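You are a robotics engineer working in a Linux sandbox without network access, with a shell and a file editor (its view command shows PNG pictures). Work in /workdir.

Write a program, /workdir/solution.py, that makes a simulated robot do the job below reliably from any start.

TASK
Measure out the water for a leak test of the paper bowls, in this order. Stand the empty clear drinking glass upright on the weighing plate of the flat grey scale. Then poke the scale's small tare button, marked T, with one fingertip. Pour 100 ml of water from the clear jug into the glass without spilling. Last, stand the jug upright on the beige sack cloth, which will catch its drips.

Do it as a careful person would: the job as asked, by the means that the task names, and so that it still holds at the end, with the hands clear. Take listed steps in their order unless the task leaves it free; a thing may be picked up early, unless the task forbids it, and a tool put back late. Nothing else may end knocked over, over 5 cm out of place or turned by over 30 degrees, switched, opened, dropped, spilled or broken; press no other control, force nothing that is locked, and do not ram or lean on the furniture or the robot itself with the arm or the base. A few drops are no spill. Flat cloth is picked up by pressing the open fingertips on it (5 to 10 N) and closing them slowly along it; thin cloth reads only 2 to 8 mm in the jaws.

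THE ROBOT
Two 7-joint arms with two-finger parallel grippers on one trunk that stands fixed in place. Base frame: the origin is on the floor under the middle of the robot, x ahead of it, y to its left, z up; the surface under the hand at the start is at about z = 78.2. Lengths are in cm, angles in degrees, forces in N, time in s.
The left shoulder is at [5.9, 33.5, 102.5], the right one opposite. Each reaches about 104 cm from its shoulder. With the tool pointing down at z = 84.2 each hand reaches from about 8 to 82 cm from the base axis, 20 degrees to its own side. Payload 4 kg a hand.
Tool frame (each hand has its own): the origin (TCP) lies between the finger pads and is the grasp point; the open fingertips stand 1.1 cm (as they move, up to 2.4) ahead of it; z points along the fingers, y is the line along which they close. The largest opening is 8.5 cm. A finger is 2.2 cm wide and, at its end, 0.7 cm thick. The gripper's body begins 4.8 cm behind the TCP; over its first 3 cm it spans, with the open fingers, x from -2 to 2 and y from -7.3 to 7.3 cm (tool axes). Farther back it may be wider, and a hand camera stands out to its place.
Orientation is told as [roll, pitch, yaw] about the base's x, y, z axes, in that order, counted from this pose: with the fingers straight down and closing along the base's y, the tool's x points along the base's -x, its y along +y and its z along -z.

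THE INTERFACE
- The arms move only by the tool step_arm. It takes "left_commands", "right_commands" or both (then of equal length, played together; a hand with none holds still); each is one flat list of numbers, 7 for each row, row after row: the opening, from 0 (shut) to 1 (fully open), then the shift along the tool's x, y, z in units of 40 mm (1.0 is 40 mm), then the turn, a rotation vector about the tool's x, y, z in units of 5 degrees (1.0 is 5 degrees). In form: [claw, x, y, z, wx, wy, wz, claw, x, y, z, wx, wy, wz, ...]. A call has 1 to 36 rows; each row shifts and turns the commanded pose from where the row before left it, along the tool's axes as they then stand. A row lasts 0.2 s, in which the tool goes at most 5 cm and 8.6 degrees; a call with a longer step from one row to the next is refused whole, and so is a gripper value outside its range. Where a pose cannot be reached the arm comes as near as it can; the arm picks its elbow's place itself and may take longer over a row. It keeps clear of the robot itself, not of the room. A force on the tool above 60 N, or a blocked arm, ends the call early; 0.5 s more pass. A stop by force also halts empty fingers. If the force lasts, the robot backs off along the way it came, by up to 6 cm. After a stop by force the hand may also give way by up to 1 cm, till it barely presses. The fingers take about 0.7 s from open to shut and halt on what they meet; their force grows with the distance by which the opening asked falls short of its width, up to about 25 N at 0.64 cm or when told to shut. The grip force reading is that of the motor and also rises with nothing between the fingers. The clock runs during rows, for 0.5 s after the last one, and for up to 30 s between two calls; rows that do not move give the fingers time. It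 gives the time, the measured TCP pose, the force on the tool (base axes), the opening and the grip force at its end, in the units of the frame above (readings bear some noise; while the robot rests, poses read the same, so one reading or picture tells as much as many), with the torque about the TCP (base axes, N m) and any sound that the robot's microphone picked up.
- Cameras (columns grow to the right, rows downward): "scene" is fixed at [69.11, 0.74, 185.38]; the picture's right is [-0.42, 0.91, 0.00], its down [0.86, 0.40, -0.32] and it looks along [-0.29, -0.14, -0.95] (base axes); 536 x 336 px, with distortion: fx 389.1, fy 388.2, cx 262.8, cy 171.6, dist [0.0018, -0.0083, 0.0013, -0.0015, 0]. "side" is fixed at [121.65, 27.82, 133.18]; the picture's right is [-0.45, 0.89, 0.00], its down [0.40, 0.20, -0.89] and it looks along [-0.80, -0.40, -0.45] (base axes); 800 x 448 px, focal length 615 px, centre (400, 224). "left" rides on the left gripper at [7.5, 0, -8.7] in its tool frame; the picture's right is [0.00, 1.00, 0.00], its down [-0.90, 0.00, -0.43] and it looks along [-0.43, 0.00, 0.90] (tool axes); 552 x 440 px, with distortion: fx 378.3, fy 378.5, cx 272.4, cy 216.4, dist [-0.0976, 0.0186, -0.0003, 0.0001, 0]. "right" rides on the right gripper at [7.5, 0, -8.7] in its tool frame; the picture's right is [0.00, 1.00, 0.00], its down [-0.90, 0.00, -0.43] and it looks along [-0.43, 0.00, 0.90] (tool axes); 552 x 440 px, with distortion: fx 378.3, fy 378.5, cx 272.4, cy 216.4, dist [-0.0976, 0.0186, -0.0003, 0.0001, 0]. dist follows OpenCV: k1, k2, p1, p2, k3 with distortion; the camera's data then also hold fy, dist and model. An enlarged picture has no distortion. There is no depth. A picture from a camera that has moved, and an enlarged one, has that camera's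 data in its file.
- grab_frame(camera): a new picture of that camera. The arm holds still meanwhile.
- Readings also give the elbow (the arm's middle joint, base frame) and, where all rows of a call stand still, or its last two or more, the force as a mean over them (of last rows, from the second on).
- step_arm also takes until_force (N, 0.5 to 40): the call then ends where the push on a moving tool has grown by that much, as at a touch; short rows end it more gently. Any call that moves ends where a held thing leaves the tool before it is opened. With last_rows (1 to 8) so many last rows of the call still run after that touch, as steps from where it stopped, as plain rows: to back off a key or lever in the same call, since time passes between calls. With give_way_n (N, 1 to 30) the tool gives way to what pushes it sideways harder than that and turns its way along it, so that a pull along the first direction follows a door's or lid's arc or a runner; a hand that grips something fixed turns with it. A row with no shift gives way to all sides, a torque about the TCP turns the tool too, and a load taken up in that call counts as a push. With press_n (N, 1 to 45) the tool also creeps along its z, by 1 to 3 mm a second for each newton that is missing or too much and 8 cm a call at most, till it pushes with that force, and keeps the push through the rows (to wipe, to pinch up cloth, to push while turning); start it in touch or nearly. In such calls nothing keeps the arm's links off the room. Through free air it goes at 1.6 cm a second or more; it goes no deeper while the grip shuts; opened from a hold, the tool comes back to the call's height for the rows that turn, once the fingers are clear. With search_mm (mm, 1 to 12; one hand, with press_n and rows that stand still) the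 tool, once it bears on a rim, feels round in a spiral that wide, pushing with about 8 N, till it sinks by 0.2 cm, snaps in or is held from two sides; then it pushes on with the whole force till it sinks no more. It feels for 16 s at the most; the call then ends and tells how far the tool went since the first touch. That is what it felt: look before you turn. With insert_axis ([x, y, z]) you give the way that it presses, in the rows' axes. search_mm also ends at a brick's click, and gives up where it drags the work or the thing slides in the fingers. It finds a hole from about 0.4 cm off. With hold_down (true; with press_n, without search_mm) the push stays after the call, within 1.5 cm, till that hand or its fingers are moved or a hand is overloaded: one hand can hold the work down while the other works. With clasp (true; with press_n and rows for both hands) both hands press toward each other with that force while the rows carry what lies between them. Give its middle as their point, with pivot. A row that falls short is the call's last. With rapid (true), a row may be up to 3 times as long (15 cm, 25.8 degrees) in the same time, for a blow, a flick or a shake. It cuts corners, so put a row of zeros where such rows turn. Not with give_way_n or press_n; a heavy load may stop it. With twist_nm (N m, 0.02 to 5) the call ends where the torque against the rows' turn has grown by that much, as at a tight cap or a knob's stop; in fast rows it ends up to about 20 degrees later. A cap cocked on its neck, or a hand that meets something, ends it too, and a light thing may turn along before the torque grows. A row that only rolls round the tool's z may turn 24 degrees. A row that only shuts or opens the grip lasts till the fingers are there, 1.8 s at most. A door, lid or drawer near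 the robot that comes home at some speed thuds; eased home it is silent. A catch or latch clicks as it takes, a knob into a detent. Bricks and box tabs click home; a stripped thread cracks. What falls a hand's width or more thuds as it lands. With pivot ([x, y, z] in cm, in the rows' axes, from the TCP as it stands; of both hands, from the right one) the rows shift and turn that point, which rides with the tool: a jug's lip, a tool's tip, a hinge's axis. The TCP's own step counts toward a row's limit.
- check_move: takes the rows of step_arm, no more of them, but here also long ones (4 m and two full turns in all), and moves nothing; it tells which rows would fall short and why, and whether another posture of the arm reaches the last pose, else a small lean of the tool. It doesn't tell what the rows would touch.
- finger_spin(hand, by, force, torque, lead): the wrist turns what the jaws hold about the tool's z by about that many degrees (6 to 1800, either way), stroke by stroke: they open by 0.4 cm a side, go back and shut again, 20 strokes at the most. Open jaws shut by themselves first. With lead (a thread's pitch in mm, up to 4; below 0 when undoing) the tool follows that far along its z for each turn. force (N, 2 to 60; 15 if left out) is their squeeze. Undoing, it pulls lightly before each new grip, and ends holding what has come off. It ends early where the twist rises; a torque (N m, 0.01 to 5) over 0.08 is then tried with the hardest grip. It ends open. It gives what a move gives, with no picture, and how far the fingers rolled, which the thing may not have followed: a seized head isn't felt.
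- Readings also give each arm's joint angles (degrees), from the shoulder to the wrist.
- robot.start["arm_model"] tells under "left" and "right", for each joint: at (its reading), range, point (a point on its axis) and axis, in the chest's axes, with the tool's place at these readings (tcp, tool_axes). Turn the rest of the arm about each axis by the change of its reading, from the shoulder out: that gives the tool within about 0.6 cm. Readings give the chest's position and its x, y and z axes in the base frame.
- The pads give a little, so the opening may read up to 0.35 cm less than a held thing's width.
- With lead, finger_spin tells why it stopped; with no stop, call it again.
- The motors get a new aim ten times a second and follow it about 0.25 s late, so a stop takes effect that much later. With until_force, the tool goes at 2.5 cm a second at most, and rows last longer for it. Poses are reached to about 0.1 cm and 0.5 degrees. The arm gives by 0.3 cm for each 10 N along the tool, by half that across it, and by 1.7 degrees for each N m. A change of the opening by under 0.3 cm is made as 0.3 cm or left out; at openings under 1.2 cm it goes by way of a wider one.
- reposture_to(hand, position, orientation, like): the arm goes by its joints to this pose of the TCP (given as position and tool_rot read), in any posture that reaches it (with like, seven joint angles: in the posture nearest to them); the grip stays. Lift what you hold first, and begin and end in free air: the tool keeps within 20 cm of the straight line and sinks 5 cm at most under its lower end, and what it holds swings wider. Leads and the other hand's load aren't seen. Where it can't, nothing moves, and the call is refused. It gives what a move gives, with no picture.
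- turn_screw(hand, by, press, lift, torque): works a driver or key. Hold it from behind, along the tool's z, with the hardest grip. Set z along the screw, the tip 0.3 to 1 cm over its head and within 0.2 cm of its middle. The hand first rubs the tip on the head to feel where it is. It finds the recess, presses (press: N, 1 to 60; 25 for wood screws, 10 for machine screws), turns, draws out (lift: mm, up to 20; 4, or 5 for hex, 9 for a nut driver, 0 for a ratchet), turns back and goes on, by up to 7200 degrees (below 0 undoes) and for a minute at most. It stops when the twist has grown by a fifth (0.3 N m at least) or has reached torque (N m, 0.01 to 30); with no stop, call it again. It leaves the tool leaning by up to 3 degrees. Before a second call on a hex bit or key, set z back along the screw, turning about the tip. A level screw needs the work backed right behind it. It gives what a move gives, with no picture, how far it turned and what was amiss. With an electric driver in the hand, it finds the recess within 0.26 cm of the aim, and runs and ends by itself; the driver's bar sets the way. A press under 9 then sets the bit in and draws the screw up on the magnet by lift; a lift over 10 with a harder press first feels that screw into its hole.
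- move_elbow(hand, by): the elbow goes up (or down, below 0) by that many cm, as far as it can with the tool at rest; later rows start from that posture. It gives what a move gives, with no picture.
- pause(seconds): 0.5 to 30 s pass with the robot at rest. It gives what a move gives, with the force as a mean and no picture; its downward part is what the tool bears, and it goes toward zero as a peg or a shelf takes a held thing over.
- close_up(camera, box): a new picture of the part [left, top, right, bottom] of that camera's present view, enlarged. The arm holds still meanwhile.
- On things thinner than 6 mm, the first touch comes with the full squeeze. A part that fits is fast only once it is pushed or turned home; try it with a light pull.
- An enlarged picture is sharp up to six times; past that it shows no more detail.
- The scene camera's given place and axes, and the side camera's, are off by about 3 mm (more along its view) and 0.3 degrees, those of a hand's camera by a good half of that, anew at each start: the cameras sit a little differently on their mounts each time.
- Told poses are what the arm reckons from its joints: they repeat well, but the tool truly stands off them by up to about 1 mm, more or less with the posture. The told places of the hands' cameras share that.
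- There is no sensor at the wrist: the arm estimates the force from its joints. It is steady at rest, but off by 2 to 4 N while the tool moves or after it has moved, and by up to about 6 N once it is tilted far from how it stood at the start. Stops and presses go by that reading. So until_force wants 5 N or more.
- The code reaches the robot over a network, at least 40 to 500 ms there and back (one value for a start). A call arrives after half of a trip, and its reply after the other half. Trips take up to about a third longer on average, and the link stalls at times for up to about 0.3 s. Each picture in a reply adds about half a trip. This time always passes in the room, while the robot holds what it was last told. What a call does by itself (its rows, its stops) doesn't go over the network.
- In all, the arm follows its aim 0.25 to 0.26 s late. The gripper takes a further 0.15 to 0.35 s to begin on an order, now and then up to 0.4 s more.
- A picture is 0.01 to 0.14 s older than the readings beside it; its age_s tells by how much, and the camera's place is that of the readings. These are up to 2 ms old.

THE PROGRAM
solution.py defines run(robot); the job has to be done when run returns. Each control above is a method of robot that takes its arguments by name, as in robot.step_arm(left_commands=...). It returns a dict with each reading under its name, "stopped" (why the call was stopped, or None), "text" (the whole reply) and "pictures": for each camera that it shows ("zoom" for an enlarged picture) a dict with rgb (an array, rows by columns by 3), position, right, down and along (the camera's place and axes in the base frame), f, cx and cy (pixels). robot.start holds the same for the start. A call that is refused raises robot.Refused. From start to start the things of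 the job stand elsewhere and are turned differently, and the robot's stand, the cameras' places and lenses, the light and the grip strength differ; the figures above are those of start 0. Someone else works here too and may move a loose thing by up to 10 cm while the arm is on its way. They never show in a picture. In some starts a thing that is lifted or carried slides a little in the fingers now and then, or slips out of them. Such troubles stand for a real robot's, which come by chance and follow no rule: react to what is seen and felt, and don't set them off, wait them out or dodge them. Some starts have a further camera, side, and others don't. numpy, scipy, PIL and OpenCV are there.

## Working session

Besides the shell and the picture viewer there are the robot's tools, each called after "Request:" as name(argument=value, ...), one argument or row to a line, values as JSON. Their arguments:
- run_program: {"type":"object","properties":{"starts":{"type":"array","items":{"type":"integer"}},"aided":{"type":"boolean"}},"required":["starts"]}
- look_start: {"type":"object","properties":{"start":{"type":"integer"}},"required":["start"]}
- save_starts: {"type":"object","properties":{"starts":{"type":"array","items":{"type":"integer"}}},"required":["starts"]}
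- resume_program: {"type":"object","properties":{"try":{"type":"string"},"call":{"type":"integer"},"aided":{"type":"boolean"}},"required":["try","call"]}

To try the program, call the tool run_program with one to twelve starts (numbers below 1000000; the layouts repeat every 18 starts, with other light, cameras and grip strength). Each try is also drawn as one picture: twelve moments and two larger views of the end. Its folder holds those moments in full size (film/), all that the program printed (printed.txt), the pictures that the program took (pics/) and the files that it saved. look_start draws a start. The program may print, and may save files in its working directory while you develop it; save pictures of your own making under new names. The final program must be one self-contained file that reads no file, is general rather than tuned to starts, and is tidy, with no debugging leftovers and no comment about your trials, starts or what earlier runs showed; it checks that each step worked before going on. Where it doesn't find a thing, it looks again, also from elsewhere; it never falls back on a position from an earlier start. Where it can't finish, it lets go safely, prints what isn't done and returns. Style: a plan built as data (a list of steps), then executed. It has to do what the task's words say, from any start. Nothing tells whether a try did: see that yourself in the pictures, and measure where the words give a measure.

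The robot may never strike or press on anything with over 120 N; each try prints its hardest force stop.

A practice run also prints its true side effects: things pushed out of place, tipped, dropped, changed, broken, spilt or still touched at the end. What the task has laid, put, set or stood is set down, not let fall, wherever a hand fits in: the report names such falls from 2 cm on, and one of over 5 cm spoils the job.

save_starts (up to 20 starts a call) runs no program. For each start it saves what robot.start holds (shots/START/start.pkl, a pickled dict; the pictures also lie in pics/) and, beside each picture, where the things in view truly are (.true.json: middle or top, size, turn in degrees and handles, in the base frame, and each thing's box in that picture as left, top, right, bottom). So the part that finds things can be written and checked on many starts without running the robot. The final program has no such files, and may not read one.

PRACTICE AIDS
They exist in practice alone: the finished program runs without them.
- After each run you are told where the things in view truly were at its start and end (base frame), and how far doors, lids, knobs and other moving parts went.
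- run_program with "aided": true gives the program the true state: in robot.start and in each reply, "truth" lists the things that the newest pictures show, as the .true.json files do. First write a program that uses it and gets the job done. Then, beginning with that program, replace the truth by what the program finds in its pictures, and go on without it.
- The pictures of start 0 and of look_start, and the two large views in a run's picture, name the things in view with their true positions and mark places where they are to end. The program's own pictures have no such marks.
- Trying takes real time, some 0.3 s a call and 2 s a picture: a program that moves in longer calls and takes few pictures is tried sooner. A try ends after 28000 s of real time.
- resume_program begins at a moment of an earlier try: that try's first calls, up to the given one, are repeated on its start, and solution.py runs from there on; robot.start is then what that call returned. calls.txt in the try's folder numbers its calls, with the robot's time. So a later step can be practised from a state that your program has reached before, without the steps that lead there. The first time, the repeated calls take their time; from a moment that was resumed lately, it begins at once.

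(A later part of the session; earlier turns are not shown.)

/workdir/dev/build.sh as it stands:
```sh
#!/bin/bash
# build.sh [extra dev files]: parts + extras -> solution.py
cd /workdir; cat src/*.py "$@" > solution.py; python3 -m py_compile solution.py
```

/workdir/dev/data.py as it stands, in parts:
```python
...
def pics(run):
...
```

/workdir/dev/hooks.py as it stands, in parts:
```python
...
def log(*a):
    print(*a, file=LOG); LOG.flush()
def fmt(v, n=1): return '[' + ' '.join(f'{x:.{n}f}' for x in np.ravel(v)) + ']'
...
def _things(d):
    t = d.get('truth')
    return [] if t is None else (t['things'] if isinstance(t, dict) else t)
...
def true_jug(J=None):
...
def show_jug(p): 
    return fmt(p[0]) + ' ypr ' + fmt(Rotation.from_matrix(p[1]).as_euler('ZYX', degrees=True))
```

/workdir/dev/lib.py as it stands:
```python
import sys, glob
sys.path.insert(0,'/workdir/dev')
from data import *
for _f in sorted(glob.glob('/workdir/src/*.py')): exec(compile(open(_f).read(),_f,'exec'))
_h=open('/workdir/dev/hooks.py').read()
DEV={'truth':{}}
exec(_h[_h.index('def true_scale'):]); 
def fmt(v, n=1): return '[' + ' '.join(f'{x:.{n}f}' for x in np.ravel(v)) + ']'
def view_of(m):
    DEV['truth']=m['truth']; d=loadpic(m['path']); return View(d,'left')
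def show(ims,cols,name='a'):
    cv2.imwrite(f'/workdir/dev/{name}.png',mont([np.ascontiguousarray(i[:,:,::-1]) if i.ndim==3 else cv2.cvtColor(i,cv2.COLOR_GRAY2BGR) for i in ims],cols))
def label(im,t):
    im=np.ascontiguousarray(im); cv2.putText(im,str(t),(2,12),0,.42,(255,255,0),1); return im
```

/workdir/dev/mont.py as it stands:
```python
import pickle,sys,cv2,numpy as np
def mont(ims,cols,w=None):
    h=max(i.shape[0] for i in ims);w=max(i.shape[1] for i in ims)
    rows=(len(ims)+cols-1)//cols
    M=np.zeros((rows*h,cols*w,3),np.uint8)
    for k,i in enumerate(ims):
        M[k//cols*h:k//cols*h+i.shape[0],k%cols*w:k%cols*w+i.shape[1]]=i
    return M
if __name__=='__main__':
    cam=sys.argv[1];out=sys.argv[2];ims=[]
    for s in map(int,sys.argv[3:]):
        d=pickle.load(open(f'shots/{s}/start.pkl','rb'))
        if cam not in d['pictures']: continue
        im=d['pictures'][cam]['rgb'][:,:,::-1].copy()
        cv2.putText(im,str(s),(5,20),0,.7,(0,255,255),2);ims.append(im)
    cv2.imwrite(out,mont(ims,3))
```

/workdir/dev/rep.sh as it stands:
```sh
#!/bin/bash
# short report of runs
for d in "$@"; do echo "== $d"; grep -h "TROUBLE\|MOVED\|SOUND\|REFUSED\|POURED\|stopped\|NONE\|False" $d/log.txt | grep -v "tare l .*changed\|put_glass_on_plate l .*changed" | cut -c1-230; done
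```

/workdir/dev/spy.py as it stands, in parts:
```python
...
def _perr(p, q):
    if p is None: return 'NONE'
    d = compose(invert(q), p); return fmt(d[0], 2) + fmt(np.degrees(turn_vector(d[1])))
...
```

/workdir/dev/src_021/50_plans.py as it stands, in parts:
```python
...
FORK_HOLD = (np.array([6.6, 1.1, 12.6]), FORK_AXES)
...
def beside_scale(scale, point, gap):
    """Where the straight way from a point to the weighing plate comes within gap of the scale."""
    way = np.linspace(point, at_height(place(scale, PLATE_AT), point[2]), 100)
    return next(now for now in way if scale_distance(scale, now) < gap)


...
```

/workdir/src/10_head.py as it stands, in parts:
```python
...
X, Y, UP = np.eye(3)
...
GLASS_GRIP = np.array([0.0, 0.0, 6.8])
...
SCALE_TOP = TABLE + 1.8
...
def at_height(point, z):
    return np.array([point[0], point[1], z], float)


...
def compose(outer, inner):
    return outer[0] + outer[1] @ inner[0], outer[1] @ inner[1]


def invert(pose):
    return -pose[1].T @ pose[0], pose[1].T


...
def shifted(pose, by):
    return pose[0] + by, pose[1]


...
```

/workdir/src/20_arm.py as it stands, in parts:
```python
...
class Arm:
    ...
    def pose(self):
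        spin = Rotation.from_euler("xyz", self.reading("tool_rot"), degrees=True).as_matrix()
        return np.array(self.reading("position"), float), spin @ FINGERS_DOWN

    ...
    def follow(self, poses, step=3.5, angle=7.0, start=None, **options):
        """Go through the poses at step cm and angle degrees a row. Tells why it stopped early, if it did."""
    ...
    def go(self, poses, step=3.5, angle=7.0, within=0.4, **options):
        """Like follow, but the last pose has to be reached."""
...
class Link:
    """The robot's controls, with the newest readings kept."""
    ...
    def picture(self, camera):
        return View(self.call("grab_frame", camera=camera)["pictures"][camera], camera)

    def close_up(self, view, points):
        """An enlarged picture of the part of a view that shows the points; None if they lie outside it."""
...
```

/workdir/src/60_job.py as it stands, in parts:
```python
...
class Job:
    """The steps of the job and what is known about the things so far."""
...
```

Request:
run_program(
  starts=[7,8,9,10,11,12],
  aided=true,
)

```text
start 7: the program ran to its end; ended at 305 s after 271 calls; force stops 0; side effects: none; picture: runs/022_start7/film.png
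truly, at the start (base frame, cm): tumbler middle [34.9, 16.6, 82.8], turned -98.0 degrees; kitchen scale pan top [38.3, 0.0, 80.0], turned -90.0 degrees; kitchen scale tare button middle [27.9, -5.5, 80.1], slid to -0.0 (shut 0.0, open 0.2); water jug middle [35.5, -30.8, 88.7], turned 165.0 degrees; sack cloth middle [75.7, -25.9, 79.0], its own corners [[64.3, 5.0, 78.3], [49.2, -39.8, 78.5], [86.3, -57.5, 79.4], [102.5, -9.9, 78.8]], 94% lying open; kitchen scale middle [36.5, 0.0, 79.1], turned -90.0 degrees
truly, at the end (base frame, cm): tumbler middle [38.7, 0.3, 84.6], turned -98.0 degrees; kitchen scale pan top [38.3, 0.0, 80.0], turned -90.0 degrees; kitchen scale tare button middle [27.9, -5.5, 80.1], slid to -0.0 (shut 0.0, open 0.2); water jug middle [75.1, -18.3, 88.8], turned -59.0 degrees; sack cloth middle [75.4, -26.1, 78.8], its own corners [[64.3, 5.0, 78.3], [48.7, -41.1, 78.5], [86.3, -57.5, 79.6], [102.5, -9.9, 78.8]], 96% lying open; kitchen scale middle [36.5, 0.0, 79.1], turned -90.0 degrees
truly, parts that move: kitchen scale tare button slides from 0 (shut) to 2 (open) mm: -0 at the start, -0 to 1.2 on the way, -0 at the end
Done: the scale shows 99 g.

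start 8: the program ran to its end; ended at 335 s after 254 calls; force stops 0; side effects: none; picture: runs/022_start8/film.png
truly, at the start (base frame, cm): tumbler middle [42.9, 42.5, 82.8], turned -32.0 degrees; kitchen scale pan top [43.3, 5.0, 80.0], turned -90.0 degrees; kitchen scale tare button middle [32.9, -0.5, 80.1], slid to -0.0 (shut 0.0, open 0.2); water jug middle [37.8, -29.1, 88.7], turned 132.0 degrees; sack cloth middle [80.7, -20.9, 79.0], its own corners [[69.3, 10.0, 78.3], [54.2, -34.8, 78.5], [91.3, -52.5, 79.4], [107.5, -4.9, 78.8]], 94% lying open; kitchen scale middle [41.5, 5.0, 79.1], turned -90.0 degrees; paper offcut middle [61.3, 26.8, 78.7], turned -89.0 degrees; paper offcut middle [60.2, 32.3, 78.5], turned -90.0 degrees; paper offcut middle [64.6, 24.4, 78.5], turned -86.0 degrees; long paper trimming middle [63.6, 31.0, 79.2], its own corners [[56.8, 36.6, 79.0], [60.0, 32.0, 79.6], [71.0, 26.0, 78.5], [57.9, 37.5, 78.9]], 100% lying open; paper offcut middle [62.0, 36.6, 80.9], turned -99.0 degrees; paper offcut middle [62.4, 33.0, 78.7], turned -90.0 degrees; paper offcut middle [65.1, 28.7, 78.7], turned -90.0 degrees; paper offcut middle [63.4, 32.4, 78.9], turned -89.0 degrees
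truly, at the end (base frame, cm): tumbler middle [43.6, 5.0, 84.6], turned -32.0 degrees; kitchen scale pan top [43.3, 5.0, 80.0], turned -90.0 degrees; kitchen scale tare button middle [32.9, -0.5, 80.1], slid to -0.0 (shut 0.0, open 0.2); water jug middle [77.3, -20.1, 88.8], turned -60.0 degrees; sack cloth middle [80.4, -21.1, 78.8], its own corners [[69.3, 10.0, 78.3], [53.6, -36.2, 78.5], [91.3, -52.4, 79.6], [107.6, -4.9, 78.8]], 96% lying open; kitchen scale middle [41.5, 5.0, 79.1], turned -90.0 degrees
truly, parts that move: kitchen scale tare button slides from 0 (shut) to 2 (open) mm: -0 at the start, -0 to 2 on the way, -0 at the end
Done: the scale shows 102 g.

start 9: the program ran to its end; ended at 337 s after 319 calls; force stops 0; side effects: none; picture: runs/022_start9/film.png
truly, at the start (base frame, cm): tumbler middle [38.5, 23.1, 82.8], turned 91.0 degrees; kitchen scale pan top [48.3, 5.0, 80.0], turned -90.0 degrees; kitchen scale tare button middle [37.9, -0.5, 80.1], slid to -0.0 (shut 0.0, open 0.2); water jug middle [48.5, -16.9, 88.7], turned 17.0 degrees; sack cloth middle [85.7, -20.9, 79.0], its own corners [[74.3, 10.0, 78.3], [59.2, -34.9, 78.5], [96.3, -52.5, 79.4], [112.5, -4.9, 78.8]], 94% lying open; kitchen scale middle [46.5, 5.0, 79.1], turned -90.0 degrees
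truly, at the end (base frame, cm): tumbler middle [48.5, 5.2, 84.6], turned 91.0 degrees; kitchen scale pan top [48.3, 5.0, 80.0], turned -90.0 degrees; kitchen scale tare button middle [37.9, -0.5, 80.1], slid to -0.0 (shut 0.0, open 0.2); water jug middle [82.9, -18.1, 88.8], turned -59.0 degrees; sack cloth middle [85.4, -21.1, 78.8], its own corners [[74.4, 10.1, 78.3], [58.6, -36.2, 78.5], [96.3, -52.4, 79.6], [112.6, -4.9, 78.8]], 96% lying open; kitchen scale middle [46.5, 5.0, 79.1], turned -90.0 degrees
truly, parts that move: kitchen scale tare button slides from 0 (shut) to 2 (open) mm: -0 at the start, -0 to 2 on the way, -0 at the end
Trouble (stand the glass on the weighing plate): the glass is not where it was
Trouble (take the jug by its handle): the fingers do not bear on the handle
Done: the scale shows 103 g.

start 10: the program ran to its end; ended at 367 s after 281 calls; force stops 0; side effects: scale was pushed out of place; picture: runs/022_start10/film.png
truly, at the start (base frame, cm): tumbler middle [34.0, 35.2, 82.8], turned -155.0 degrees; kitchen scale pan top [43.3, 10.0, 80.0], turned -90.0 degrees; kitchen scale tare button middle [32.9, 4.5, 80.1], slid to -0.0 (shut 0.0, open 0.2); water jug middle [46.6, -32.0, 88.7], turned 96.0 degrees; sack cloth middle [80.7, -15.9, 79.0], its own corners [[69.3, 15.0, 78.3], [54.2, -29.8, 78.5], [91.3, -47.5, 79.4], [107.5, 0.1, 78.8]], 94% lying open; kitchen scale middle [41.5, 10.0, 79.1], turned -90.0 degrees; paper offcut middle [61.3, 31.8, 78.7], turned -89.0 degrees
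truly, at the end (base frame, cm): tumbler middle [44.4, -1.9, 84.6], turned -154.0 degrees; kitchen scale pan top [44.3, -1.9, 80.0], turned -91.0 degrees; kitchen scale tare button middle [33.8, -7.2, 80.1], slid to -0.0 (shut 0.0, open 0.2); water jug middle [76.9, -17.9, 88.8], turned -59.0 degrees; sack cloth middle [80.4, -16.1, 78.8], its own corners [[69.3, 15.0, 78.3], [53.6, -31.1, 78.5], [91.3, -47.4, 79.5], [107.6, 0.1, 78.8]], 96% lying open; kitchen scale middle [42.5, -1.9, 79.1], turned -91.0 degrees; mobile phone middle [76.7, -52.8, 78.6], turned -114.0 degrees
truly, parts that move: kitchen scale tare button slides from 0 (shut) to 2 (open) mm: -0 at the start, -0 to 2 on the way, -0 at the end
Trouble (stand the glass on the weighing plate): the glass is not on the plate
Done: the scale shows 102 g.

start 11: the program ran to its end; ended at 319 s after 255 calls; force stops 0; side effects: none; picture: runs/022_start11/film.png
truly, at the start (base frame, cm): tumbler middle [35.1, 44.2, 82.8], turned -56.0 degrees; kitchen scale pan top [38.3, 10.0, 80.0], turned -90.0 degrees; kitchen scale tare button middle [27.9, 4.5, 80.1], slid to -0.0 (shut 0.0, open 0.2); water jug middle [33.8, -25.2, 88.7], turned -3.0 degrees; sack cloth middle [75.7, -15.9, 79.0], its own corners [[64.3, 15.0, 78.3], [49.2, -29.8, 78.5], [86.3, -47.5, 79.4], [102.5, 0.1, 78.8]], 94% lying open; paper offcut middle [57.0, 41.6, 80.9], turned -99.0 degrees; paper offcut middle [55.2, 37.3, 78.5], turned -90.0 degrees; paper offcut middle [57.4, 38.0, 78.7], turned -90.0 degrees; long paper trimming middle [58.6, 36.0, 79.2], its own corners [[51.8, 41.6, 79.0], [55.0, 37.0, 79.6], [66.0, 31.0, 78.5], [52.9, 42.5, 78.9]], 100% lying open; paper offcut middle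 [56.6, 42.9, 78.4], turned -90.0 degrees; paper offcut middle [58.4, 37.4, 78.9], turned -89.0 degrees; paper offcut middle [56.3, 31.8, 78.7], turned -89.0 degrees; paper offcut middle [65.4, 36.3, 80.6], turned -90.0 degrees; paper offcut middle [60.1, 33.7, 78.7], turned -90.0 degrees; paper offcut middle [59.6, 29.4, 78.5], turned -86.0 degrees; foil paper bowl middle [65.9, 46.2, 79.9], turned -60.0 degrees
truly, at the end (base frame, cm): tumbler middle [38.3, 10.3, 84.6], turned -75.0 degrees; kitchen scale pan top [38.3, 10.0, 80.0], turned -90.0 degrees; kitchen scale tare button middle [27.9, 4.5, 80.1], slid to -0.0 (shut 0.0, open 0.2); water jug middle [71.6, -16.1, 88.8], turned -45.0 degrees; sack cloth middle [75.4, -16.1, 78.8], its own corners [[64.3, 15.0, 78.3], [48.6, -31.2, 78.5], [86.3, -47.5, 79.5], [102.6, 0.1, 78.8]], 96% lying open; kitchen scale middle [36.5, 10.0, 79.1], turned -90.0 degrees; mobile phone middle [71.7, -52.8, 78.6], turned -114.0 degrees
truly, parts that move: kitchen scale tare button slides from 0 (shut) to 2 (open) mm: -0 at the start, -0 to 1.4 on the way, -0 at the end
Trouble (stand the glass on the weighing plate): the glass is not where it was
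Done: the scale shows 103 g.

start 12: the program ran to its end; ended at 323 s after 244 calls; force stops 0; side effects: none; picture: runs/022_start12/film.png
truly, at the start (base frame, cm): tumbler middle [45.0, 27.0, 82.8], turned -159.0 degrees; kitchen scale pan top [38.3, 5.0, 80.0], turned -90.0 degrees; kitchen scale tare button middle [27.9, -0.5, 80.1], slid to -0.0 (shut 0.0, open 0.2); water jug middle [38.6, -20.0, 88.7], turned -136.0 degrees; sack cloth middle [75.7, -20.9, 79.0], its own corners [[64.3, 10.0, 78.3], [49.2, -34.8, 78.5], [86.3, -52.5, 79.4], [102.5, -4.9, 78.8]], 94% lying open; kitchen scale middle [36.5, 5.0, 79.1], turned -90.0 degrees
truly, at the end (base frame, cm): tumbler middle [38.4, 4.6, 84.6], turned -159.0 degrees; kitchen scale pan top [38.3, 5.0, 80.0], turned -90.0 degrees; kitchen scale tare button middle [27.9, -0.5, 80.1], slid to -0.0 (shut 0.0, open 0.2); water jug middle [71.2, -19.6, 88.8], turned -44.0 degrees; sack cloth middle [75.4, -21.1, 78.8], its own corners [[64.4, 10.1, 78.3], [48.7, -36.1, 78.5], [86.3, -52.4, 79.5], [102.6, -4.9, 78.8]], 96% lying open; kitchen scale middle [36.5, 5.0, 79.1], turned -90.0 degrees
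truly, parts that move: kitchen scale tare button slides from 0 (shut) to 2 (open) mm: -0 at the start, -0 to 1.5 on the way, -0 at the end
Done: the scale shows 99 g.
```

```bash
cd /workdir; dev/rep.sh runs/022_*; cut -c1-200 runs/022_start10/log.txt | head -42
```

```text
== runs/022_start10
   !! MOVED kitchen scale [41.5, 10.0, 79.1] -> [42.0, 4.5, 79.1] -89.0 0
   !! MOVED kitchen scale [42.0, 4.5, 79.1] -> [42.5, -1.7, 79.1] -91.0 0
   TROUBLE the glass is not on the plate
80 step_arm _run_code>turn_jug>leave_wall r t167.2 [46.0 -23.6 96.3] [1 0 155] F [-0.7 -1.6 -10.5] w 0.65 g 23.5 q [20 19 8 100 -2 62 -36] stopped in row 8 (right hand): the force on the tool changed by as much as was asked; the c
   POURED 102
== runs/022_start11
   !! MOVED tumbler [35.1, 44.2, 82.8] -> [38.5, 38.8, 82.8] -68.0 0
   EYE find_glass NONE strength=0.12 g78.2=0.19 g80.0=0.38
   TROUBLE the glass is not where it was
   !! MOVED tumbler [38.8, 38.4, 82.8] -> [39.7, 36.8, 82.8] -70.0 0
   POURED 103
== runs/022_start12
   POURED 99
== runs/022_start7
   POURED 99
== runs/022_start8
   POURED 102
== runs/022_start9
   !! MOVED tumbler [38.5, 23.1, 82.8] -> [43.8, 20.6, 82.8] 91.0 0
   EYE find_glass NONE strength=0.13 g78.2=0.14 g80.0=0.34
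   TROUBLE the glass is not where it was
   TROUBLE the fingers do not bear on the handle
   POURED 103
1 step_arm make_room>aim>rise r t0.9 [43.3 -15.4 113.0] [0 0 0] F [0.1 1.8 -1.4] w 8.52 g 0.1 q [-2 17 -38 74 10 92 145]  
2 reposture_to aim>begin>swing r t10.0 [34.9 -28.0 127.9] [0 26 -180] F [0.1 0.2 0.1] w 8.52 g 0.1 q [17 -17 -0 82 7 90 -15]  
3 reposture_to aim>begin>swing l t18.8 [36.9 7.2 114.9] [-0 25 135] F [2.6 0.3 0.3] w 8.52 g 0.1 q [30 -6 -6 98 -5 62 10]  
4 grab_frame left stand_glass>look_for_scale>search
   EYE find_scale [0.27 -0.23 0.00][0.0 0.0 -0.5] score=0.84 contrast=0.44
5 step_arm aim>begin>swing l t21.8 [31.9 29.0 120.8] [0 25 -180] F [2.3 1.1 -0.2] w 8.52 g 0.1 q [16 -24 -0 100 7 80 -16]  
6 grab_frame left stand_glass>look_for_glass>search
   EYE find_glass [0.22 -0.08 0.00] strength=0.18 g78.2=0.61 g80.0=0.47
7 step_arm take_glass>begin>swing l t24.6 [34.2 35.1 108.2] [-0 0 -180] F [1.5 0.3 0.7] w 8.52 g 0.1 q [13 -4 16 104 1 80 3]  
8 check_move every row is in reach
9 step_arm stand_glass>take_glass>grip l t25.9 [34.2 35.1 108.2] [-0 0 -180] F [1.6 0.3 0.7] w 8.52 g 0.1 q [13 -4 16 104 2 80 2]  
10 step_arm stand_glass>take_glass>go l t27.4 [34.2 35.1 95.2] [-0 0 -180] F [-0.3 1.2 0.4] w 8.52 g 0.0 q [12 3 17 122 -1 54 6]  
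11 grab_frame left _run_code>stand_glass>take_glass
   EYE find_glass [0.20 -0.10 0.00] strength=0.16 g78.2=0.88 g80.0=0.43
12 step_arm stand_glass>take_glass>go l t29.0 [37.2 35.1 90.4] [0 -0 180] F [0.6 0.5 0.3] w 8.52 g 0.0 q [10 12 17 123 -5 46 10]  
13 grab_frame left _run_code>stand_glass>take_glass
   EYE find_glass [0.43 -0.06 0.00] strength=0.18 g78.2=0.70 g80.0=0.47
14 step_arm stand_glass>take_glass>go l t33.5 [34.2 35.1 85.1] [0 0 180] F [1.3 0.2 -0.1] w 8.52 g 0.1 q [9 16 17 133 -9 32 15]  
15 step_arm stand_glass>take_glass>grip l t35.2 [34.2 35.1 85.1] [0 0 -180] F [1.9 -0.1 0.0] w 7.75 g 23.1 q [10 16 17 133 -9 32 15]  
   !! MOVED kitchen scale [41.5, 10.0, 79.1] -> [42.0, 4.5, 79.1] -89.0 0
16 step_arm stand_glass>put_glass_on_plate>go l t43.2 [41.3 16.2 88.2] [-0 -0 -180] F [0.4 4.6 4.7] w 7.75 g 23.8 q [35 23 13 111 -7 46 -19]  
   !! MOVED kitchen scale [42.0, 4.5, 79.1] -> [42.5, -1.7, 79.1] -91.0 0
17 step_arm stand_glass>put_glass_on_plate>go l t45.9 [43.6 9.9 88.2] [-0 -0 -180] F [0.1 4.3 4.5] w 7.8 g 24.1 q [41 29 14 102 -8 51 -24]  
18 step_arm _run_code>stand_glass>put_glass_on_plate l t47.3 [43.6 9.8 88.2] [-0 -0 -180] F [-0.2 2.7 0.0] w 7.8 g 24.0 q [41 29 13 102 -8 51 -24] stopped in row 3 (left hand): the force on the tool c
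19 step_arm stand_glass>put_glass_on_plate>grip l t48.8 [43.6 9.7 88.2] [0 -0 180] F [-0.2 1.1 1.6] w 8.52 g 0.1 q [40 29 13 102 -9 50 -23]  
20 step_arm stand_glass>put_glass_on_plate>go l t50.8 [43.5 9.8 97.2] [0 -0 180] F [1.3 1.8 0.6] w 8.52 g 0.1 q [41 22 14 94 -6 65 -26]  
21 step_arm search>aim>rise l t52.5 [43.4 9.8 113.0] [0 -0 180] F [2.2 0.1 -0.5] w 8.52 g 0.2 q [41 17 14 70 -4 92 -28]  
22 reposture_to aim>begin>swing l t55.4 [35.5 9.7 108.9] [0 25 -180] F [2.3 0.6 -0.7] w 8.52 g 0.1 q [60 -3 4 107 24 63 -64]  
23 grab_frame left stand_glass>look_for_scale>search
   EYE find_scale [0.38 0.03 0.00][0.0 0.0 -0.5] score=0.69 contrast=0.57
24 step_arm search>aim>rise l t57.0 [35.5 9.8 113.0] [0 25 -180] F [0.7 0.2 -1.0] w 8.52 g 0.1 q [59 -4 4 100 22 70 -60]  
25 step_arm aim>begin>swing l t58.5 [33.5 9.8 108.9] [-0 26 180] F [1.4 1.6 -0.6] w 8.52 g 0.2 q [60 -4 1 109 25 64 -67]  
26 grab_frame left stand_glass>look_for_glass>search
   EYE find_glass [0.16 -0.05 0.00] strength=0.20 g78.2=0.93 g80.0=0.52
   TROUBLE the glass is not on the plate
27 step_arm _run_code>leave_glass>grip l t60.4 [33.5 9.8 108.9] [-0 26 180] F [1.3 1.6 -0.5] w 8.52 g 0.1 q [60 -4 1 109 25 64 -67]  
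28 step_arm search>aim>rise l t61.5 [33.5 9.8 113.0] [-0 26 180] F [1.2 1.4 -0.5] w 8.52 g 0.0 q [60 -6 1 102 23 71 -64]  
29 step_arm aim>begin>swing l t63.3 [36.7 -1.9 108.9] [-0 26 -180] F [2.1 0.4 0.1] w 8.52 g 0.1 q [62 12 -2 91 25 68 -72]  
30 grab_frame left stand_glass>look_for_scale>search
   EYE find_scale [0.28 0.04 0.00][0.0 0.0 0.0] score=0.74 contrast=0.51
31 step_arm search>aim>rise l t64.8 [36.8 -1.9 113.0] [0 26 -180] F [1.4 0.0 -0.3] w 8.52 g 0.1 q [62 11 -2 85 24 74 -68]  
32 step_arm aim>begin>swing l t66.8 [33.3 10.1 108.8] [0 26 -180] F [2.0 1.8 0.0] w 8.52 g 0.0 q [57 -5 -1 109 24 64 -67]  
```

View /workdir/runs/022_start10/film.png

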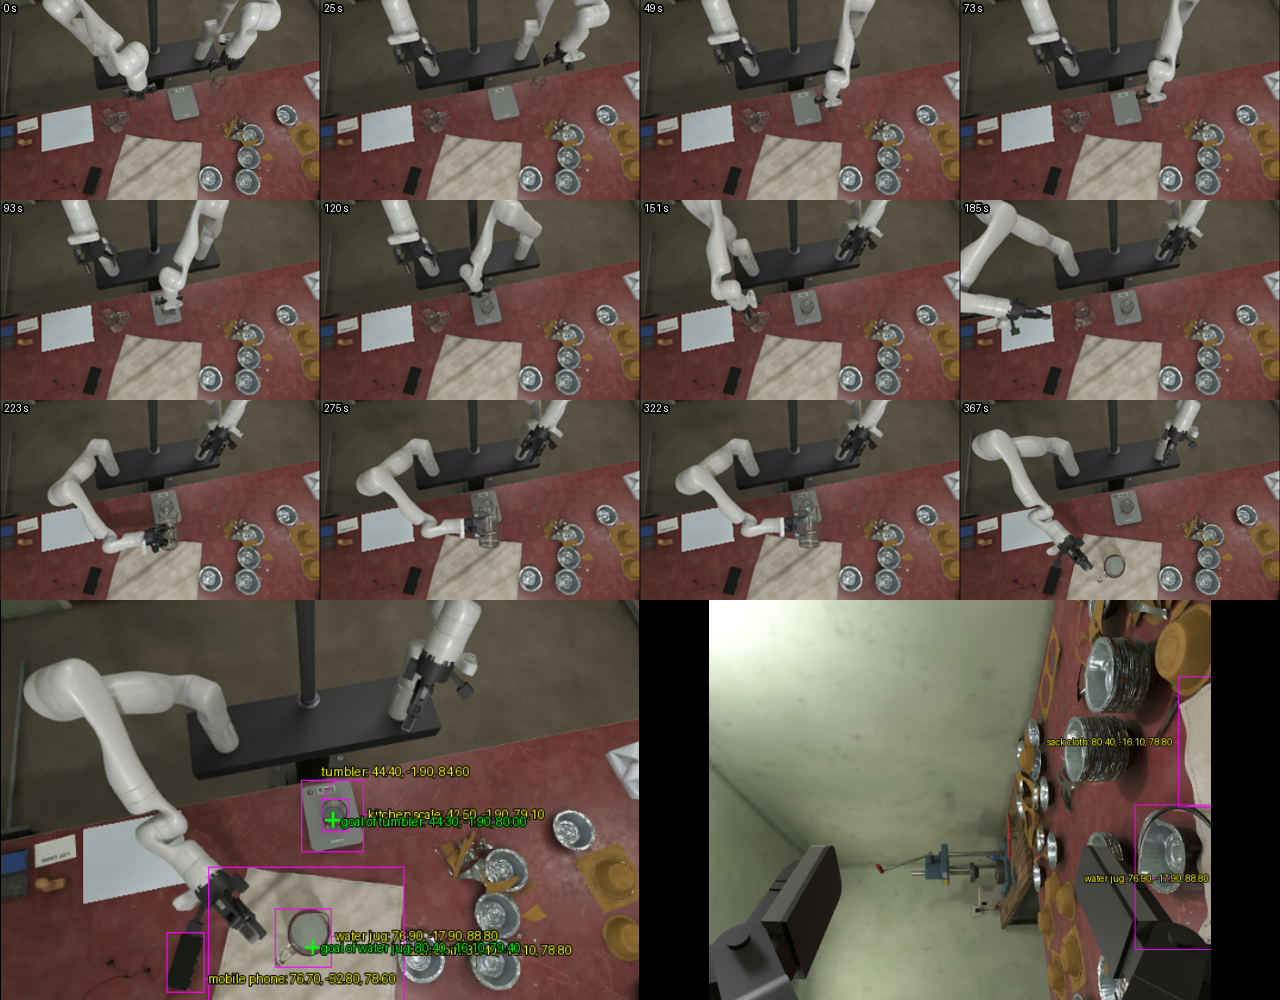

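```bash
cd /workdir; cat >> dev/hooks.py <<'EOF'

_call0 = Link.call
def _call2(self, name, **kw):
    d = _call0(self, name, **kw)
    fresh = {t['name']: t for t in _things(d)}
    if 'tumbler' in fresh and 7 < self.readings['left_width'] < 8.3 and name == 'step_arm' and 'left_commands' in kw:
        t = fresh['tumbler']
        log('   INHAND glass', fmt(np.subtract(t['centre'], self.readings['left_position']) + [0, 0, 2.2], 2), 'tilt', t['tilt'], 'foot', t['foot_top_z'][0])
    if 'water jug' in fresh and 0.3 < self.readings['right_width'] < 1.0 and name == 'step_arm' and 'right_commands' in kw:
        t = fresh['water jug']
        log('   INHAND jug dz %.2f' % (t['centre'][2] - self.readings['right_position'][2] + 6.8), 'tilt', t['tilt'], 'foot', t['foot_top_z'][0])
    return d
Link.call = _call2
EOF
cat > dev/t.py <<'EOF'

def run(robot):
    job = Job(robot); arm = job.left; arm.opening = 0.0
    job.scale = np.array([41.77, 9.77, SCALE_TOP]), np.eye(3)
    grip, axes = arm.pose
    rest = job.plate + GLASS_GRIP
    edge = beside_scale(job.scale, grip, 5.3)
    job.link.picture("left")
    for p in (grip + UP * 1.5, (grip + edge) / 2 + UP * 1.5, edge + UP * 1.5, at_height(edge, rest[2] + 1.2)):
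        arm.go([(p, axes)], step=0.7); job.link.picture("left")
    for k in range(1, 5):
        arm.go([(at_height(edge + (rest - edge) * k / 4, rest[2] + 1.2), axes)], step=0.7); job.link.picture("left")
EOF
dev/build.sh dev/hooks.py dev/t.py; cut -c1-200 runs/022_start9/log.txt | grep -n -B8 -A22 "do not bear"; sed -n 14,17p runs/022_start10/calls.txt | cut -c1-150
```

```text
96-77 step_arm _run_code>take_jug>grip r t134.2 [50.3 -34.5 113.2] [-45 -0 167] F [0.8 0.1 -1.6] w 1.32 g 0.0 q [-29 21 1 82 -43 94 21]  
97-78 reposture_to aim>begin>swing l t138.1 [35.8 -2.1 117.8] [33 54 160] F [0.6 2.2 -0.6] w 8.52 g 0.0 q [31 -13 -5 122 -58 24 45]  
98-79 step_arm _run_code>take_jug>go r t140.5 [51.2 -30.6 92.7] [-90 0 167] F [0.0 3.1 -2.8] w 1.32 g 0.1 q [-42 63 -9 99 -64 91 70]  
99-80 grab_frame left _run_code>take_jug>see_jug
100-81 close_up left _run_code>take_jug>see_jug
101-   EYE follow_jug [0.57 0.10 -0.04][-0.2 -0.3 -0.7] lip [0.51 0.06 -0.08] guess [-0.13 0.21 -0.00][-0.0 -0.0 0.2] truehold [0.32 -1.86 -7.99][0.1 -0.3 -0.3] true [46.1 -21.4 78.2] ypr [-21.1 0.0 0.0] 
102-82 step_arm _run_code>take_jug>go r t145.3 [52.9 -22.0 91.3] [-90 -0 167] F [-1.1 3.2 -2.4] w 1.32 g 0.0 q [-35 64 -13 104 -72 82 74]  
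103-83 step_arm _run_code>take_jug>grip r t151.6 [52.9 -22.1 91.1] [-90 -0 167] F [-0.2 2.0 -8.5] w 2.76 g 0.0 q [-35 64 -13 104 -71 82 74]  
104:   TROUBLE the fingers do not bear on the handle
105-84 step_arm give_up_jug>put_jug_down>grip r t153.3 [52.9 -22.0 91.3] [-90 0 167] F [-1.2 2.5 -3.0] w 1.24 g 0.1 q [-35 64 -13 104 -72 82 74]  
106-85 step_arm _run_code>give_up_jug>put_jug_down r t155.7 [51.0 -30.3 92.1] [-90 0 167] F [1.2 2.8 -3.5] w 1.24 g 0.1 q [-42 63 -10 99 -63 90 70]  
107-86 step_arm give_up_jug>put_jug_down>rise r t157.5 [51.0 -30.4 113.1] [-90 0 167] F [-0.6 3.1 -5.1] w 1.24 g 0.0 q [-45 38 -14 99 -69 98 46]  
108-87 step_arm give_up_jug>put_jug_down>grip r t159.5 [51.0 -30.3 113.0] [-90 0 167] F [0.2 2.6 -4.9] w 8.52 g 0.1 q [-45 38 -14 99 -69 98 47]  
109-88 reposture_to aim>begin>swing l t163.4 [36.6 25.1 115.5] [47 24 -156] F [0.9 2.9 0.1] w 8.52 g 0.1 q [-34 -20 0 123 -53 74 36]  
110-89 grab_frame left _run_code>turn_jug>watch_scale
111-90 reposture_to aim>begin>swing r t168.7 [37.0 -21.1 124.0] [-0 25 180] F [0.1 0.9 -4.3] w 8.52 g 0.0 q [30 -12 -2 87 13 84 -31]  
112-91 grab_frame right turn_jug>look_for_jug>search
113-   EYE find_jug [-0.11 0.24 -0.00][-0.0 -0.0 -1.0] true [46.4 -21.4 78.2] ypr [-20.2 -0.0 0.0] strength=0.31 seen=0.88
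114-92 close_up right look_for_jug>search>find_jug_closely
115-   EYE find_jug [-0.14 0.21 -0.00][-0.0 -0.0 -1.0] true [46.4 -21.4 78.2] ypr [-20.2 -0.0 0.0] strength=0.34 seen=0.93
116-93 reposture_to take_jug>begin>swing r t173.8 [50.6 -34.6 113.2] [-45 -0 167] F [-1.2 2.8 -1.9] w 8.52 g 0.0 q [-29 21 1 81 -43 93 21]  
117-94 check_move every row is in reach
118-95 step_arm _run_code>take_jug>grip r t175.7 [50.5 -34.6 113.2] [-45 -0 167] F [-0.1 2.2 -2.4] w 1.24 g 0.1 q [-29 21 1 82 -43 93 21]  
119-96 reposture_to aim>begin>swing l t179.7 [36.1 -2.1 117.8] [33 54 160] F [1.1 0.3 -0.6] w 8.52 g 0.1 q [32 -13 -4 122 -59 24 46]  
120-97 step_arm _run_code>take_jug>go r t182.1 [51.3 -30.6 92.8] [-90 0 167] F [-0.1 2.3 -4.0] w 1.24 g 0.0 q [-42 63 -10 99 -64 91 70]  
121-98 grab_frame left _run_code>take_jug>see_jug
122-99 close_up left _run_code>take_jug>see_jug
123-   EYE follow_jug [0.51 0.06 -0.06][-0.1 -0.3 -0.8] lip [0.44 0.04 -0.10] guess [-0.14 0.21 -0.00][-0.0 -0.0 -1.0] truehold [0.02 -1.96 -8.10][0.5 1.2 -0.4] true [46.4 -21.4 78.2] ypr [-20.2 -0.0 0.0]
124-100 step_arm _run_code>take_jug>go r t186.9 [53.1 -22.1 91.2] [-90 0 167] F [0.6 1.4 -1.5] w 1.24 g 0.0 q [-35 64 -13 104 -72 82 74]  
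125-101 step_arm _run_code>take_jug>grip r t192.7 [53.1 -22.1 91.1] [-90 -0 167] F [1.2 2.4 -10.2] w 7.12 g 0.0 q [-35 64 -13 104 -72 82 74]  
126-102 step_arm _run_code>take_jug>go r t194.7 [53.0 -22.2 94.9] [-90 2 167] F [0.1 2.6 -19.0] w 7.12 g 0.1 q [-36 59 -14 106 -72 83 72]  
14 33.5 s step_arm
15 35.2 s step_arm
16 43.2 s step_arm
17 45.9 s step_arm
```

Request:
resume_program(
  try="022_start10",
  call=15,
  aided=true,
)

```text
start 10: the program ran to its end; ended at 54 s after 17 calls; force stops 0; side effects: scale was pushed out of place; tumbler is still touched; picture: runs/023_start10/film.png
truly, at the start (base frame, cm): tumbler middle [34.0, 35.2, 82.8], turned -155.0 degrees; kitchen scale pan top [43.3, 10.0, 80.0], turned -90.0 degrees; kitchen scale tare button middle [32.9, 4.5, 80.1], slid to -0.0 (shut 0.0, open 0.2); water jug middle [46.6, -32.0, 88.7], turned 96.0 degrees; sack cloth middle [80.7, -15.9, 79.0], its own corners [[69.3, 15.0, 78.3], [54.2, -29.8, 78.5], [91.3, -47.5, 79.4], [107.5, 0.1, 78.8]], 94% lying open; kitchen scale middle [41.5, 10.0, 79.1], turned -90.0 degrees; paper offcut middle [61.3, 31.8, 78.7], turned -89.0 degrees
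truly, at the end (base frame, cm): tumbler middle [43.3, 9.8, 82.8], turned -154.0 degrees; kitchen scale pan top [44.8, -2.2, 80.0], turned -90.0 degrees; kitchen scale tare button middle [34.4, -7.7, 80.1], slid to -0.0 (shut 0.0, open 0.2); water jug middle [46.6, -32.0, 88.7], turned 96.0 degrees; sack cloth middle [80.7, -15.9, 79.0], its own corners [[69.3, 15.0, 78.3], [54.2, -29.8, 78.5], [91.3, -47.5, 79.4], [107.5, 0.1, 78.8]], 94% lying open; kitchen scale middle [43.0, -2.2, 79.1], turned -90.0 degrees; paper offcut middle [61.3, 31.8, 78.7], turned -89.0 degrees; paper offcut middle [64.6, 29.4, 78.5], turned -86.0 degrees; paper offcut middle [65.1, 33.7, 78.7], turned -90.0 degrees; long paper trimming middle [63.6, 36.0, 79.2], its own corners [[56.8, 41.6, 79.0], [60.0, 37.0, 79.6], [71.0, 31.0, 78.5], [57.9, 42.5, 78.9]], 100% lying open; paper offcut middle [63.4, 37.4, 78.9], turned -89.0 degrees; paper offcut middle [62.4, 38.0, 78.7], turned -90.0 degrees; paper offcut middle [62.0, 41.6, 80.9], turned -99.0 degrees; paper offcut middle [70.4, 36.3, 80.6], turned -90.0 degrees; paper offcut middle [61.6, 42.9, 78.4], turned -90.0 degrees
truly, parts that move: kitchen scale tare button slides from 0 (shut) to 2 (open) mm: -0 at the start, -0 to -0 on the way, -0 at the end
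```

```bash
cd /workdir; cut -c1-170 runs/023_start10/log.txt; sed -n 1,40p dev/data.py; python3 - <<'EOF'
import sys; sys.path.insert(0,'/workdir/dev')
from lib import *
ms=pics('/workdir/runs/023_start10')
show([cv2.resize(view_of(m).rgb,None,fx=.6,fy=.6) for m in ms[:8]],4)
EOF
```

```text
1 grab_frame left _run_module_as_main>_run_code>_call2
2 step_arm _run_code>go>_call2 l t36.9 [34.2 35.1 86.6] [0 0 -180] F [0.9 1.2 -2.4] w 7.75 g 22.7 q [11 14 18 131 -8 35 13]  
   INHAND glass [-0.17 0.04 -0.11] tilt 0 foot 79.7
3 grab_frame left _run_module_as_main>_run_code>_call2
4 step_arm _run_code>go>_call2 l t39.7 [36.4 29.2 86.5] [0 -0 -180] F [0.2 0.8 -2.0] w 7.75 g 23.5 q [20 17 16 127 -8 37 2]  
   INHAND glass [-0.23 0.02 -0.04] tilt 0 foot 79.7
5 grab_frame left _run_module_as_main>_run_code>_call2
6 step_arm _run_code>go>_call2 l t42.5 [38.6 23.4 86.5] [0 -0 -180] F [1.6 0.5 -2.8] w 7.75 g 23.9 q [27 20 14 122 -8 39 -8]  
   INHAND glass [-0.16 0.01 -0.05] tilt 0 foot 79.7
7 grab_frame left _run_module_as_main>_run_code>_call2
8 step_arm _run_code>go>_call2 l t44.1 [38.6 23.4 88.1] [0 0 -180] F [1.4 0.8 2.8] w 7.75 g 14.9 q [28 18 14 120 -7 42 -9]  
   INHAND glass [-0.35 -0.05 -3.10] tilt 0 foot 78.2
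9 grab_frame left _run_module_as_main>_run_code>_call2
   !! MOVED kitchen scale [41.5, 10.0, 79.1] -> [41.7, 8.1, 79.1] -89.0 0
10 step_arm _run_code>go>_call2 l t46.6 [39.8 20.1 88.1] [0 0 180] F [0.0 5.7 7.8] w 7.75 g 24.4 q [31 20 14 117 -7 43 -14]  
   INHAND glass [-0.35 0.00 -3.12] tilt 0 foot 78.2
11 grab_frame left _run_module_as_main>_run_code>_call2
   !! MOVED kitchen scale [41.7, 8.1, 79.1] -> [42.2, 4.8, 79.1] -89.0 0
12 step_arm _run_code>go>_call2 l t48.9 [41.0 16.6 88.1] [-0 0 180] F [-0.6 7.0 8.0] w 7.75 g 23.1 q [35 23 13 112 -7 45 -18]  
   INHAND glass [-0.32 0.06 -3.11] tilt 1 foot 78.2
13 grab_frame left _run_module_as_main>_run_code>_call2
   !! MOVED kitchen scale [42.2, 4.8, 79.1] -> [42.7, 1.3, 79.1] -90.0 0
14 step_arm _run_code>go>_call2 l t51.2 [42.4 13.2 88.1] [0 -0 -180] F [-0.2 8.5 9.2] w 7.75 g 24.1 q [37 26 12 107 -7 48 -21]  
   INHAND glass [-0.36 0.10 -3.03] tilt 1 foot 78.2
15 grab_frame left _run_module_as_main>_run_code>_call2
   !! MOVED kitchen scale [42.7, 1.3, 79.1] -> [43.0, -2.1, 79.1] -90.0 0
16 step_arm _run_code>go>_call2 l t53.5 [43.6 9.8 88.1] [0 0 -180] F [0.8 7.6 9.7] w 7.75 g 23.6 q [41 29 13 102 -8 50 -24]  
   INHAND glass [-0.30 0.05 -2.98] tilt 1 foot 78.2
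17 grab_frame left _run_module_as_main>_run_code>_call2
import sys, json, glob, os
sys.path.insert(0,'/workdir/dev')
import numpy as np, cv2
from mont import mont
def loadpic(path):
    d=json.load(open(path.replace('.png','.json')))
    d['rgb']=cv2.imread(path)[:,:,::-1].copy(); d['path']=path
    return d
def pics(run):
    run=run if run.startswith('/') else '/workdir/runs/'+run
    meta=json.load(open(run+'/pics.json')); out=[]
    files=sorted((f for f in glob.glob(run+'/pics/*.png') if not os.path.basename(f).startswith('000_')),key=lambda f:int(os.path.basename(f).split('_')[0]))
    if len(files)!=len(meta): print('count differs',run,len(files),len(meta))
    for m,f in zip(meta,files):
        m['path']=f; m['run']=os.path.basename(run); out.append(m)
    return out
```

View /workdir/dev/a.png

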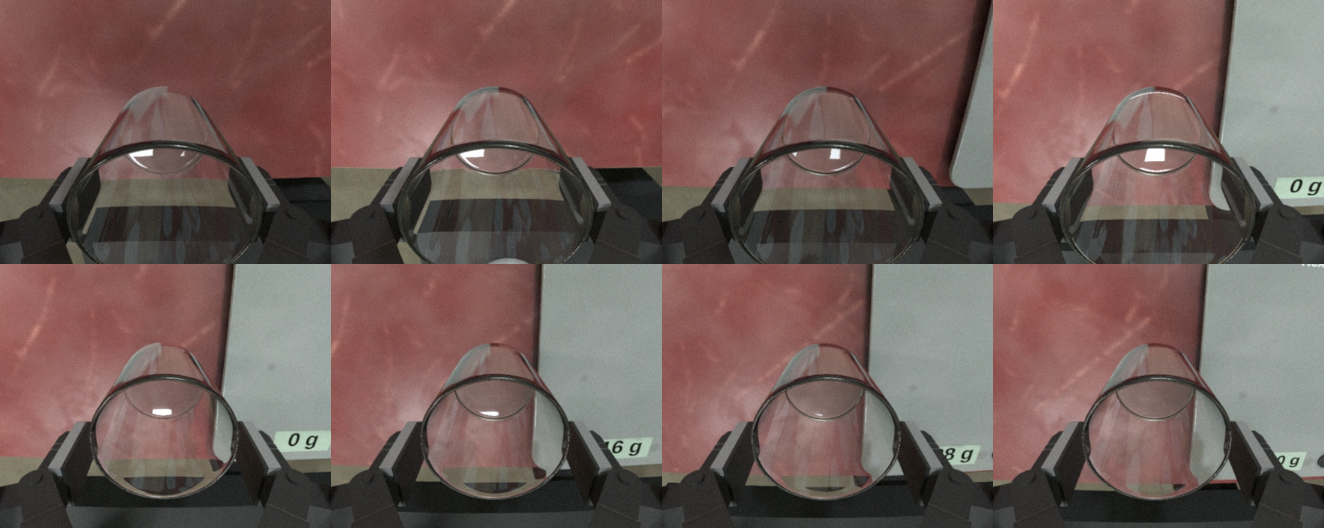

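```bash
cd /workdir; for d in runs/02[012]_*; do awk -v d=$d '/take_jug>see_jug/{s=1} /EYE follow_jug/&&s==1{match($0,/truehold [^t]*/); h=substr($0,RSTART,RLENGTH); s=2} /take_jug>grip/&&s==2{match($0,/F \[[^]]*\] w [0-9.]*/); print d, h, substr($0,RSTART,RLENGTH); s=0} /stand_glass>take_glass>grip/{match($0,/ g [0-9.]*/); g=substr($0,RSTART,RLENGTH)} END{print "      grip", g}' $d/log.txt; done
cat > dev/t.py <<'EOF'

def run(robot):
    job = Job(robot); arm = job.right; arm.opening = 1.0
    def zoom():
        v = job.link.picture("left"); job.link.close_up(v, [arm.pose[0] + [a, b, c] for a in (-5, 5) for b in (-5, 5) for c in (-6, 6)])
        job.link.picture("right")
        log('   TRUEHOLD', _perr(compose(invert(true_jug()), arm.pose), FORK_HOLD), show_jug(true_jug()))
    zoom()
    p = arm.pose
    for d in ([0, 0, -0.3], [0, 0, -0.6]):
        arm.follow([shifted(p, p[1] @ np.array(d))], step=0.3); arm.grip(1.0)
    zoom()
EOF
dev/build.sh dev/hooks.py dev/spy.py dev/t.py
```

```text
runs/020_start0 truehold [0.35 -1.93 -8.12][0.2 -0.4 -0.1]  F [2.3 -3.0 -7.2] w 7.07
      grip  g 24.1
runs/020_start2 truehold [0.82 -1.87 -8.21][-0.1 -1.2 -0.1]  F [2.3 0.1 -7.0] w 7.05
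      grip  g 26.3
runs/021_start0 truehold [0.31 -1.96 -8.07][0.6 0.4 0.1]  F [1.2 -2.5 -5.9] w 7.07
      grip  g 24.2
runs/021_start1 truehold [0.53 -1.91 -8.13][-0.0 -0.4 -0.1]  F [-0.5 -0.2 -13.0] w 7.07
      grip  g 35.4
runs/021_start3 truehold [0.44 -1.89 -8.05][0.6 -1.3 0.1]  F [-1.6 -3.3 -10.4] w 7.04
      grip  g 29.0
runs/021_start4 truehold [0.52 -1.98 -8.35][0.3 -0.4 0.3]  F [-2.3 -1.0 -10.2] w 7.08
      grip  g 30.5
runs/021_start5 truehold [0.56 -1.93 -8.39][0.2 -0.6 -0.2]  F [-2.2 5.7 -13.0] w 7.08
      grip  g 34.2
runs/021_start6 truehold [0.27 -1.87 -8.18][0.3 0.1 -0.4]  F [-2.6 -1.4 -11.4] w 7.05
      grip  g 25.4
runs/022_start10 truehold [0.68 -1.87 -8.07][0.1 -0.6 0.3]  F [-3.3 -1.5 -6.5] w 7.12
      grip  g 22.7
runs/022_start11 truehold [0.24 -1.90 -8.51][0.3 0.5 0.0]  F [-1.7 1.2 -6.1] w 7.08
      grip  g 42.0
runs/022_start12 truehold [0.12 -1.85 -8.39][0.2 0.9 -0.1]  F [-1.9 -0.9 -8.6] w 7.07
      grip  g 20.9
runs/022_start7 truehold [0.57 -1.91 -7.97][0.1 -1.5 -0.3]  F [-4.6 -0.7 -6.0] w 7.08
      grip  g 41.8
runs/022_start8 truehold [0.38 -1.97 -8.04][0.1 -0.0 -0.3]  F [-3.1 1.7 -9.8] w 7.13
      grip  g 31.7
runs/022_start9 truehold [0.32 -1.86 -7.99][0.1 -0.3 -0.3]  F [-0.2 2.0 -8.5] w 2.76
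runs/022_start9 truehold [0.02 -1.96 -8.10][0.5 1.2 -0.4]  F [1.2 2.4 -10.2] w 7.12
      grip  g 27.0
```

Request:
resume_program(
  try="022_start9",
  call=83,
  aided=true,
)

```text
start 9: the program ran to its end; ended at 158 s after 10 calls; force stops 0; side effects: jug is still touched; picture: runs/024_start9/film.png
truly, at the start (base frame, cm): tumbler middle [38.5, 23.1, 82.8], turned 91.0 degrees; kitchen scale pan top [48.3, 5.0, 80.0], turned -90.0 degrees; kitchen scale tare button middle [37.9, -0.5, 80.1], slid to -0.0 (shut 0.0, open 0.2); water jug middle [48.5, -16.9, 88.7], turned 17.0 degrees; sack cloth middle [85.7, -20.9, 79.0], its own corners [[74.3, 10.0, 78.3], [59.2, -34.9, 78.5], [96.3, -52.5, 79.4], [112.5, -4.9, 78.8]], 94% lying open; kitchen scale middle [46.5, 5.0, 79.1], turned -90.0 degrees
truly, at the end (base frame, cm): tumbler middle [48.5, 5.2, 84.6], turned 91.0 degrees; kitchen scale pan top [48.3, 5.0, 80.0], turned -90.0 degrees; kitchen scale tare button middle [37.9, -0.5, 80.1], slid to -0.0 (shut 0.0, open 0.2); water jug middle [48.2, -22.3, 88.9], turned -19.0 degrees; sack cloth middle [85.7, -20.9, 79.0], its own corners [[74.3, 10.0, 78.3], [59.2, -34.9, 78.5], [96.3, -52.5, 79.4], [112.5, -4.9, 78.8]], 94% lying open; kitchen scale middle [46.5, 5.0, 79.1], turned -90.0 degrees
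truly, parts that move: kitchen scale tare button slides from 0 (shut) to 2 (open) mm: -0 at the start, -0 to 2 on the way, -0 at the end
```

```bash
cd /workdir; cut -c1-170 runs/024_start9/log.txt; python3 - <<'EOF'
import sys; sys.path.insert(0,'/workdir/dev')
from lib import *
ms=pics('/workdir/runs/024_start9')
show([cv2.resize(view_of(m).rgb,(552,440)) for m in (ms[1],ms[2],ms[4],ms[5])],2)
EOF
```

```text
1 grab_frame left _run_code>zoom>_call2
2 close_up left _run_code>zoom>_call2
3 grab_frame right _run_code>zoom>_call2
   TRUEHOLD [-0.17 -0.17 0.63][-1.0 0.6 0.2] [46.4 -21.3 78.3] ypr [-20.1 -0.0 1.0]
4 step_arm _run_module_as_main>_run_code>_call2 r t153.8 [52.8 -22.3 91.1] [-90 -0 167] F [-1.9 3.2 -12.0] w 2.8 g 0.1 q [-35 64 -13 104 -71 82 74]  
5 step_arm _run_code>grip>_call2 r t155.4 [52.8 -22.3 91.1] [-90 -0 167] F [0.3 2.2 -9.9] w 2.84 g 0.1 q [-35 64 -13 104 -71 82 74]  
6 step_arm _run_module_as_main>_run_code>_call2 r t156.9 [52.7 -22.6 91.2] [-90 0 167] F [3.5 3.5 -8.3] w 7.08 g 0.1 q [-36 64 -13 104 -71 83 74]  
7 step_arm _run_code>grip>_call2 r t157.9 [52.7 -22.6 91.2] [-90 0 167] F [3.6 3.4 -8.1] w 7.08 g 0.1 q [-36 64 -13 104 -71 83 74]  
8 grab_frame left _run_code>zoom>_call2
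9 close_up left _run_code>zoom>_call2
10 grab_frame right _run_code>zoom>_call2
   TRUEHOLD [-0.00 -0.12 0.07][1.2 1.7 0.6] [46.2 -21.8 78.4] ypr [-19.1 -0.8 -1.0]
```

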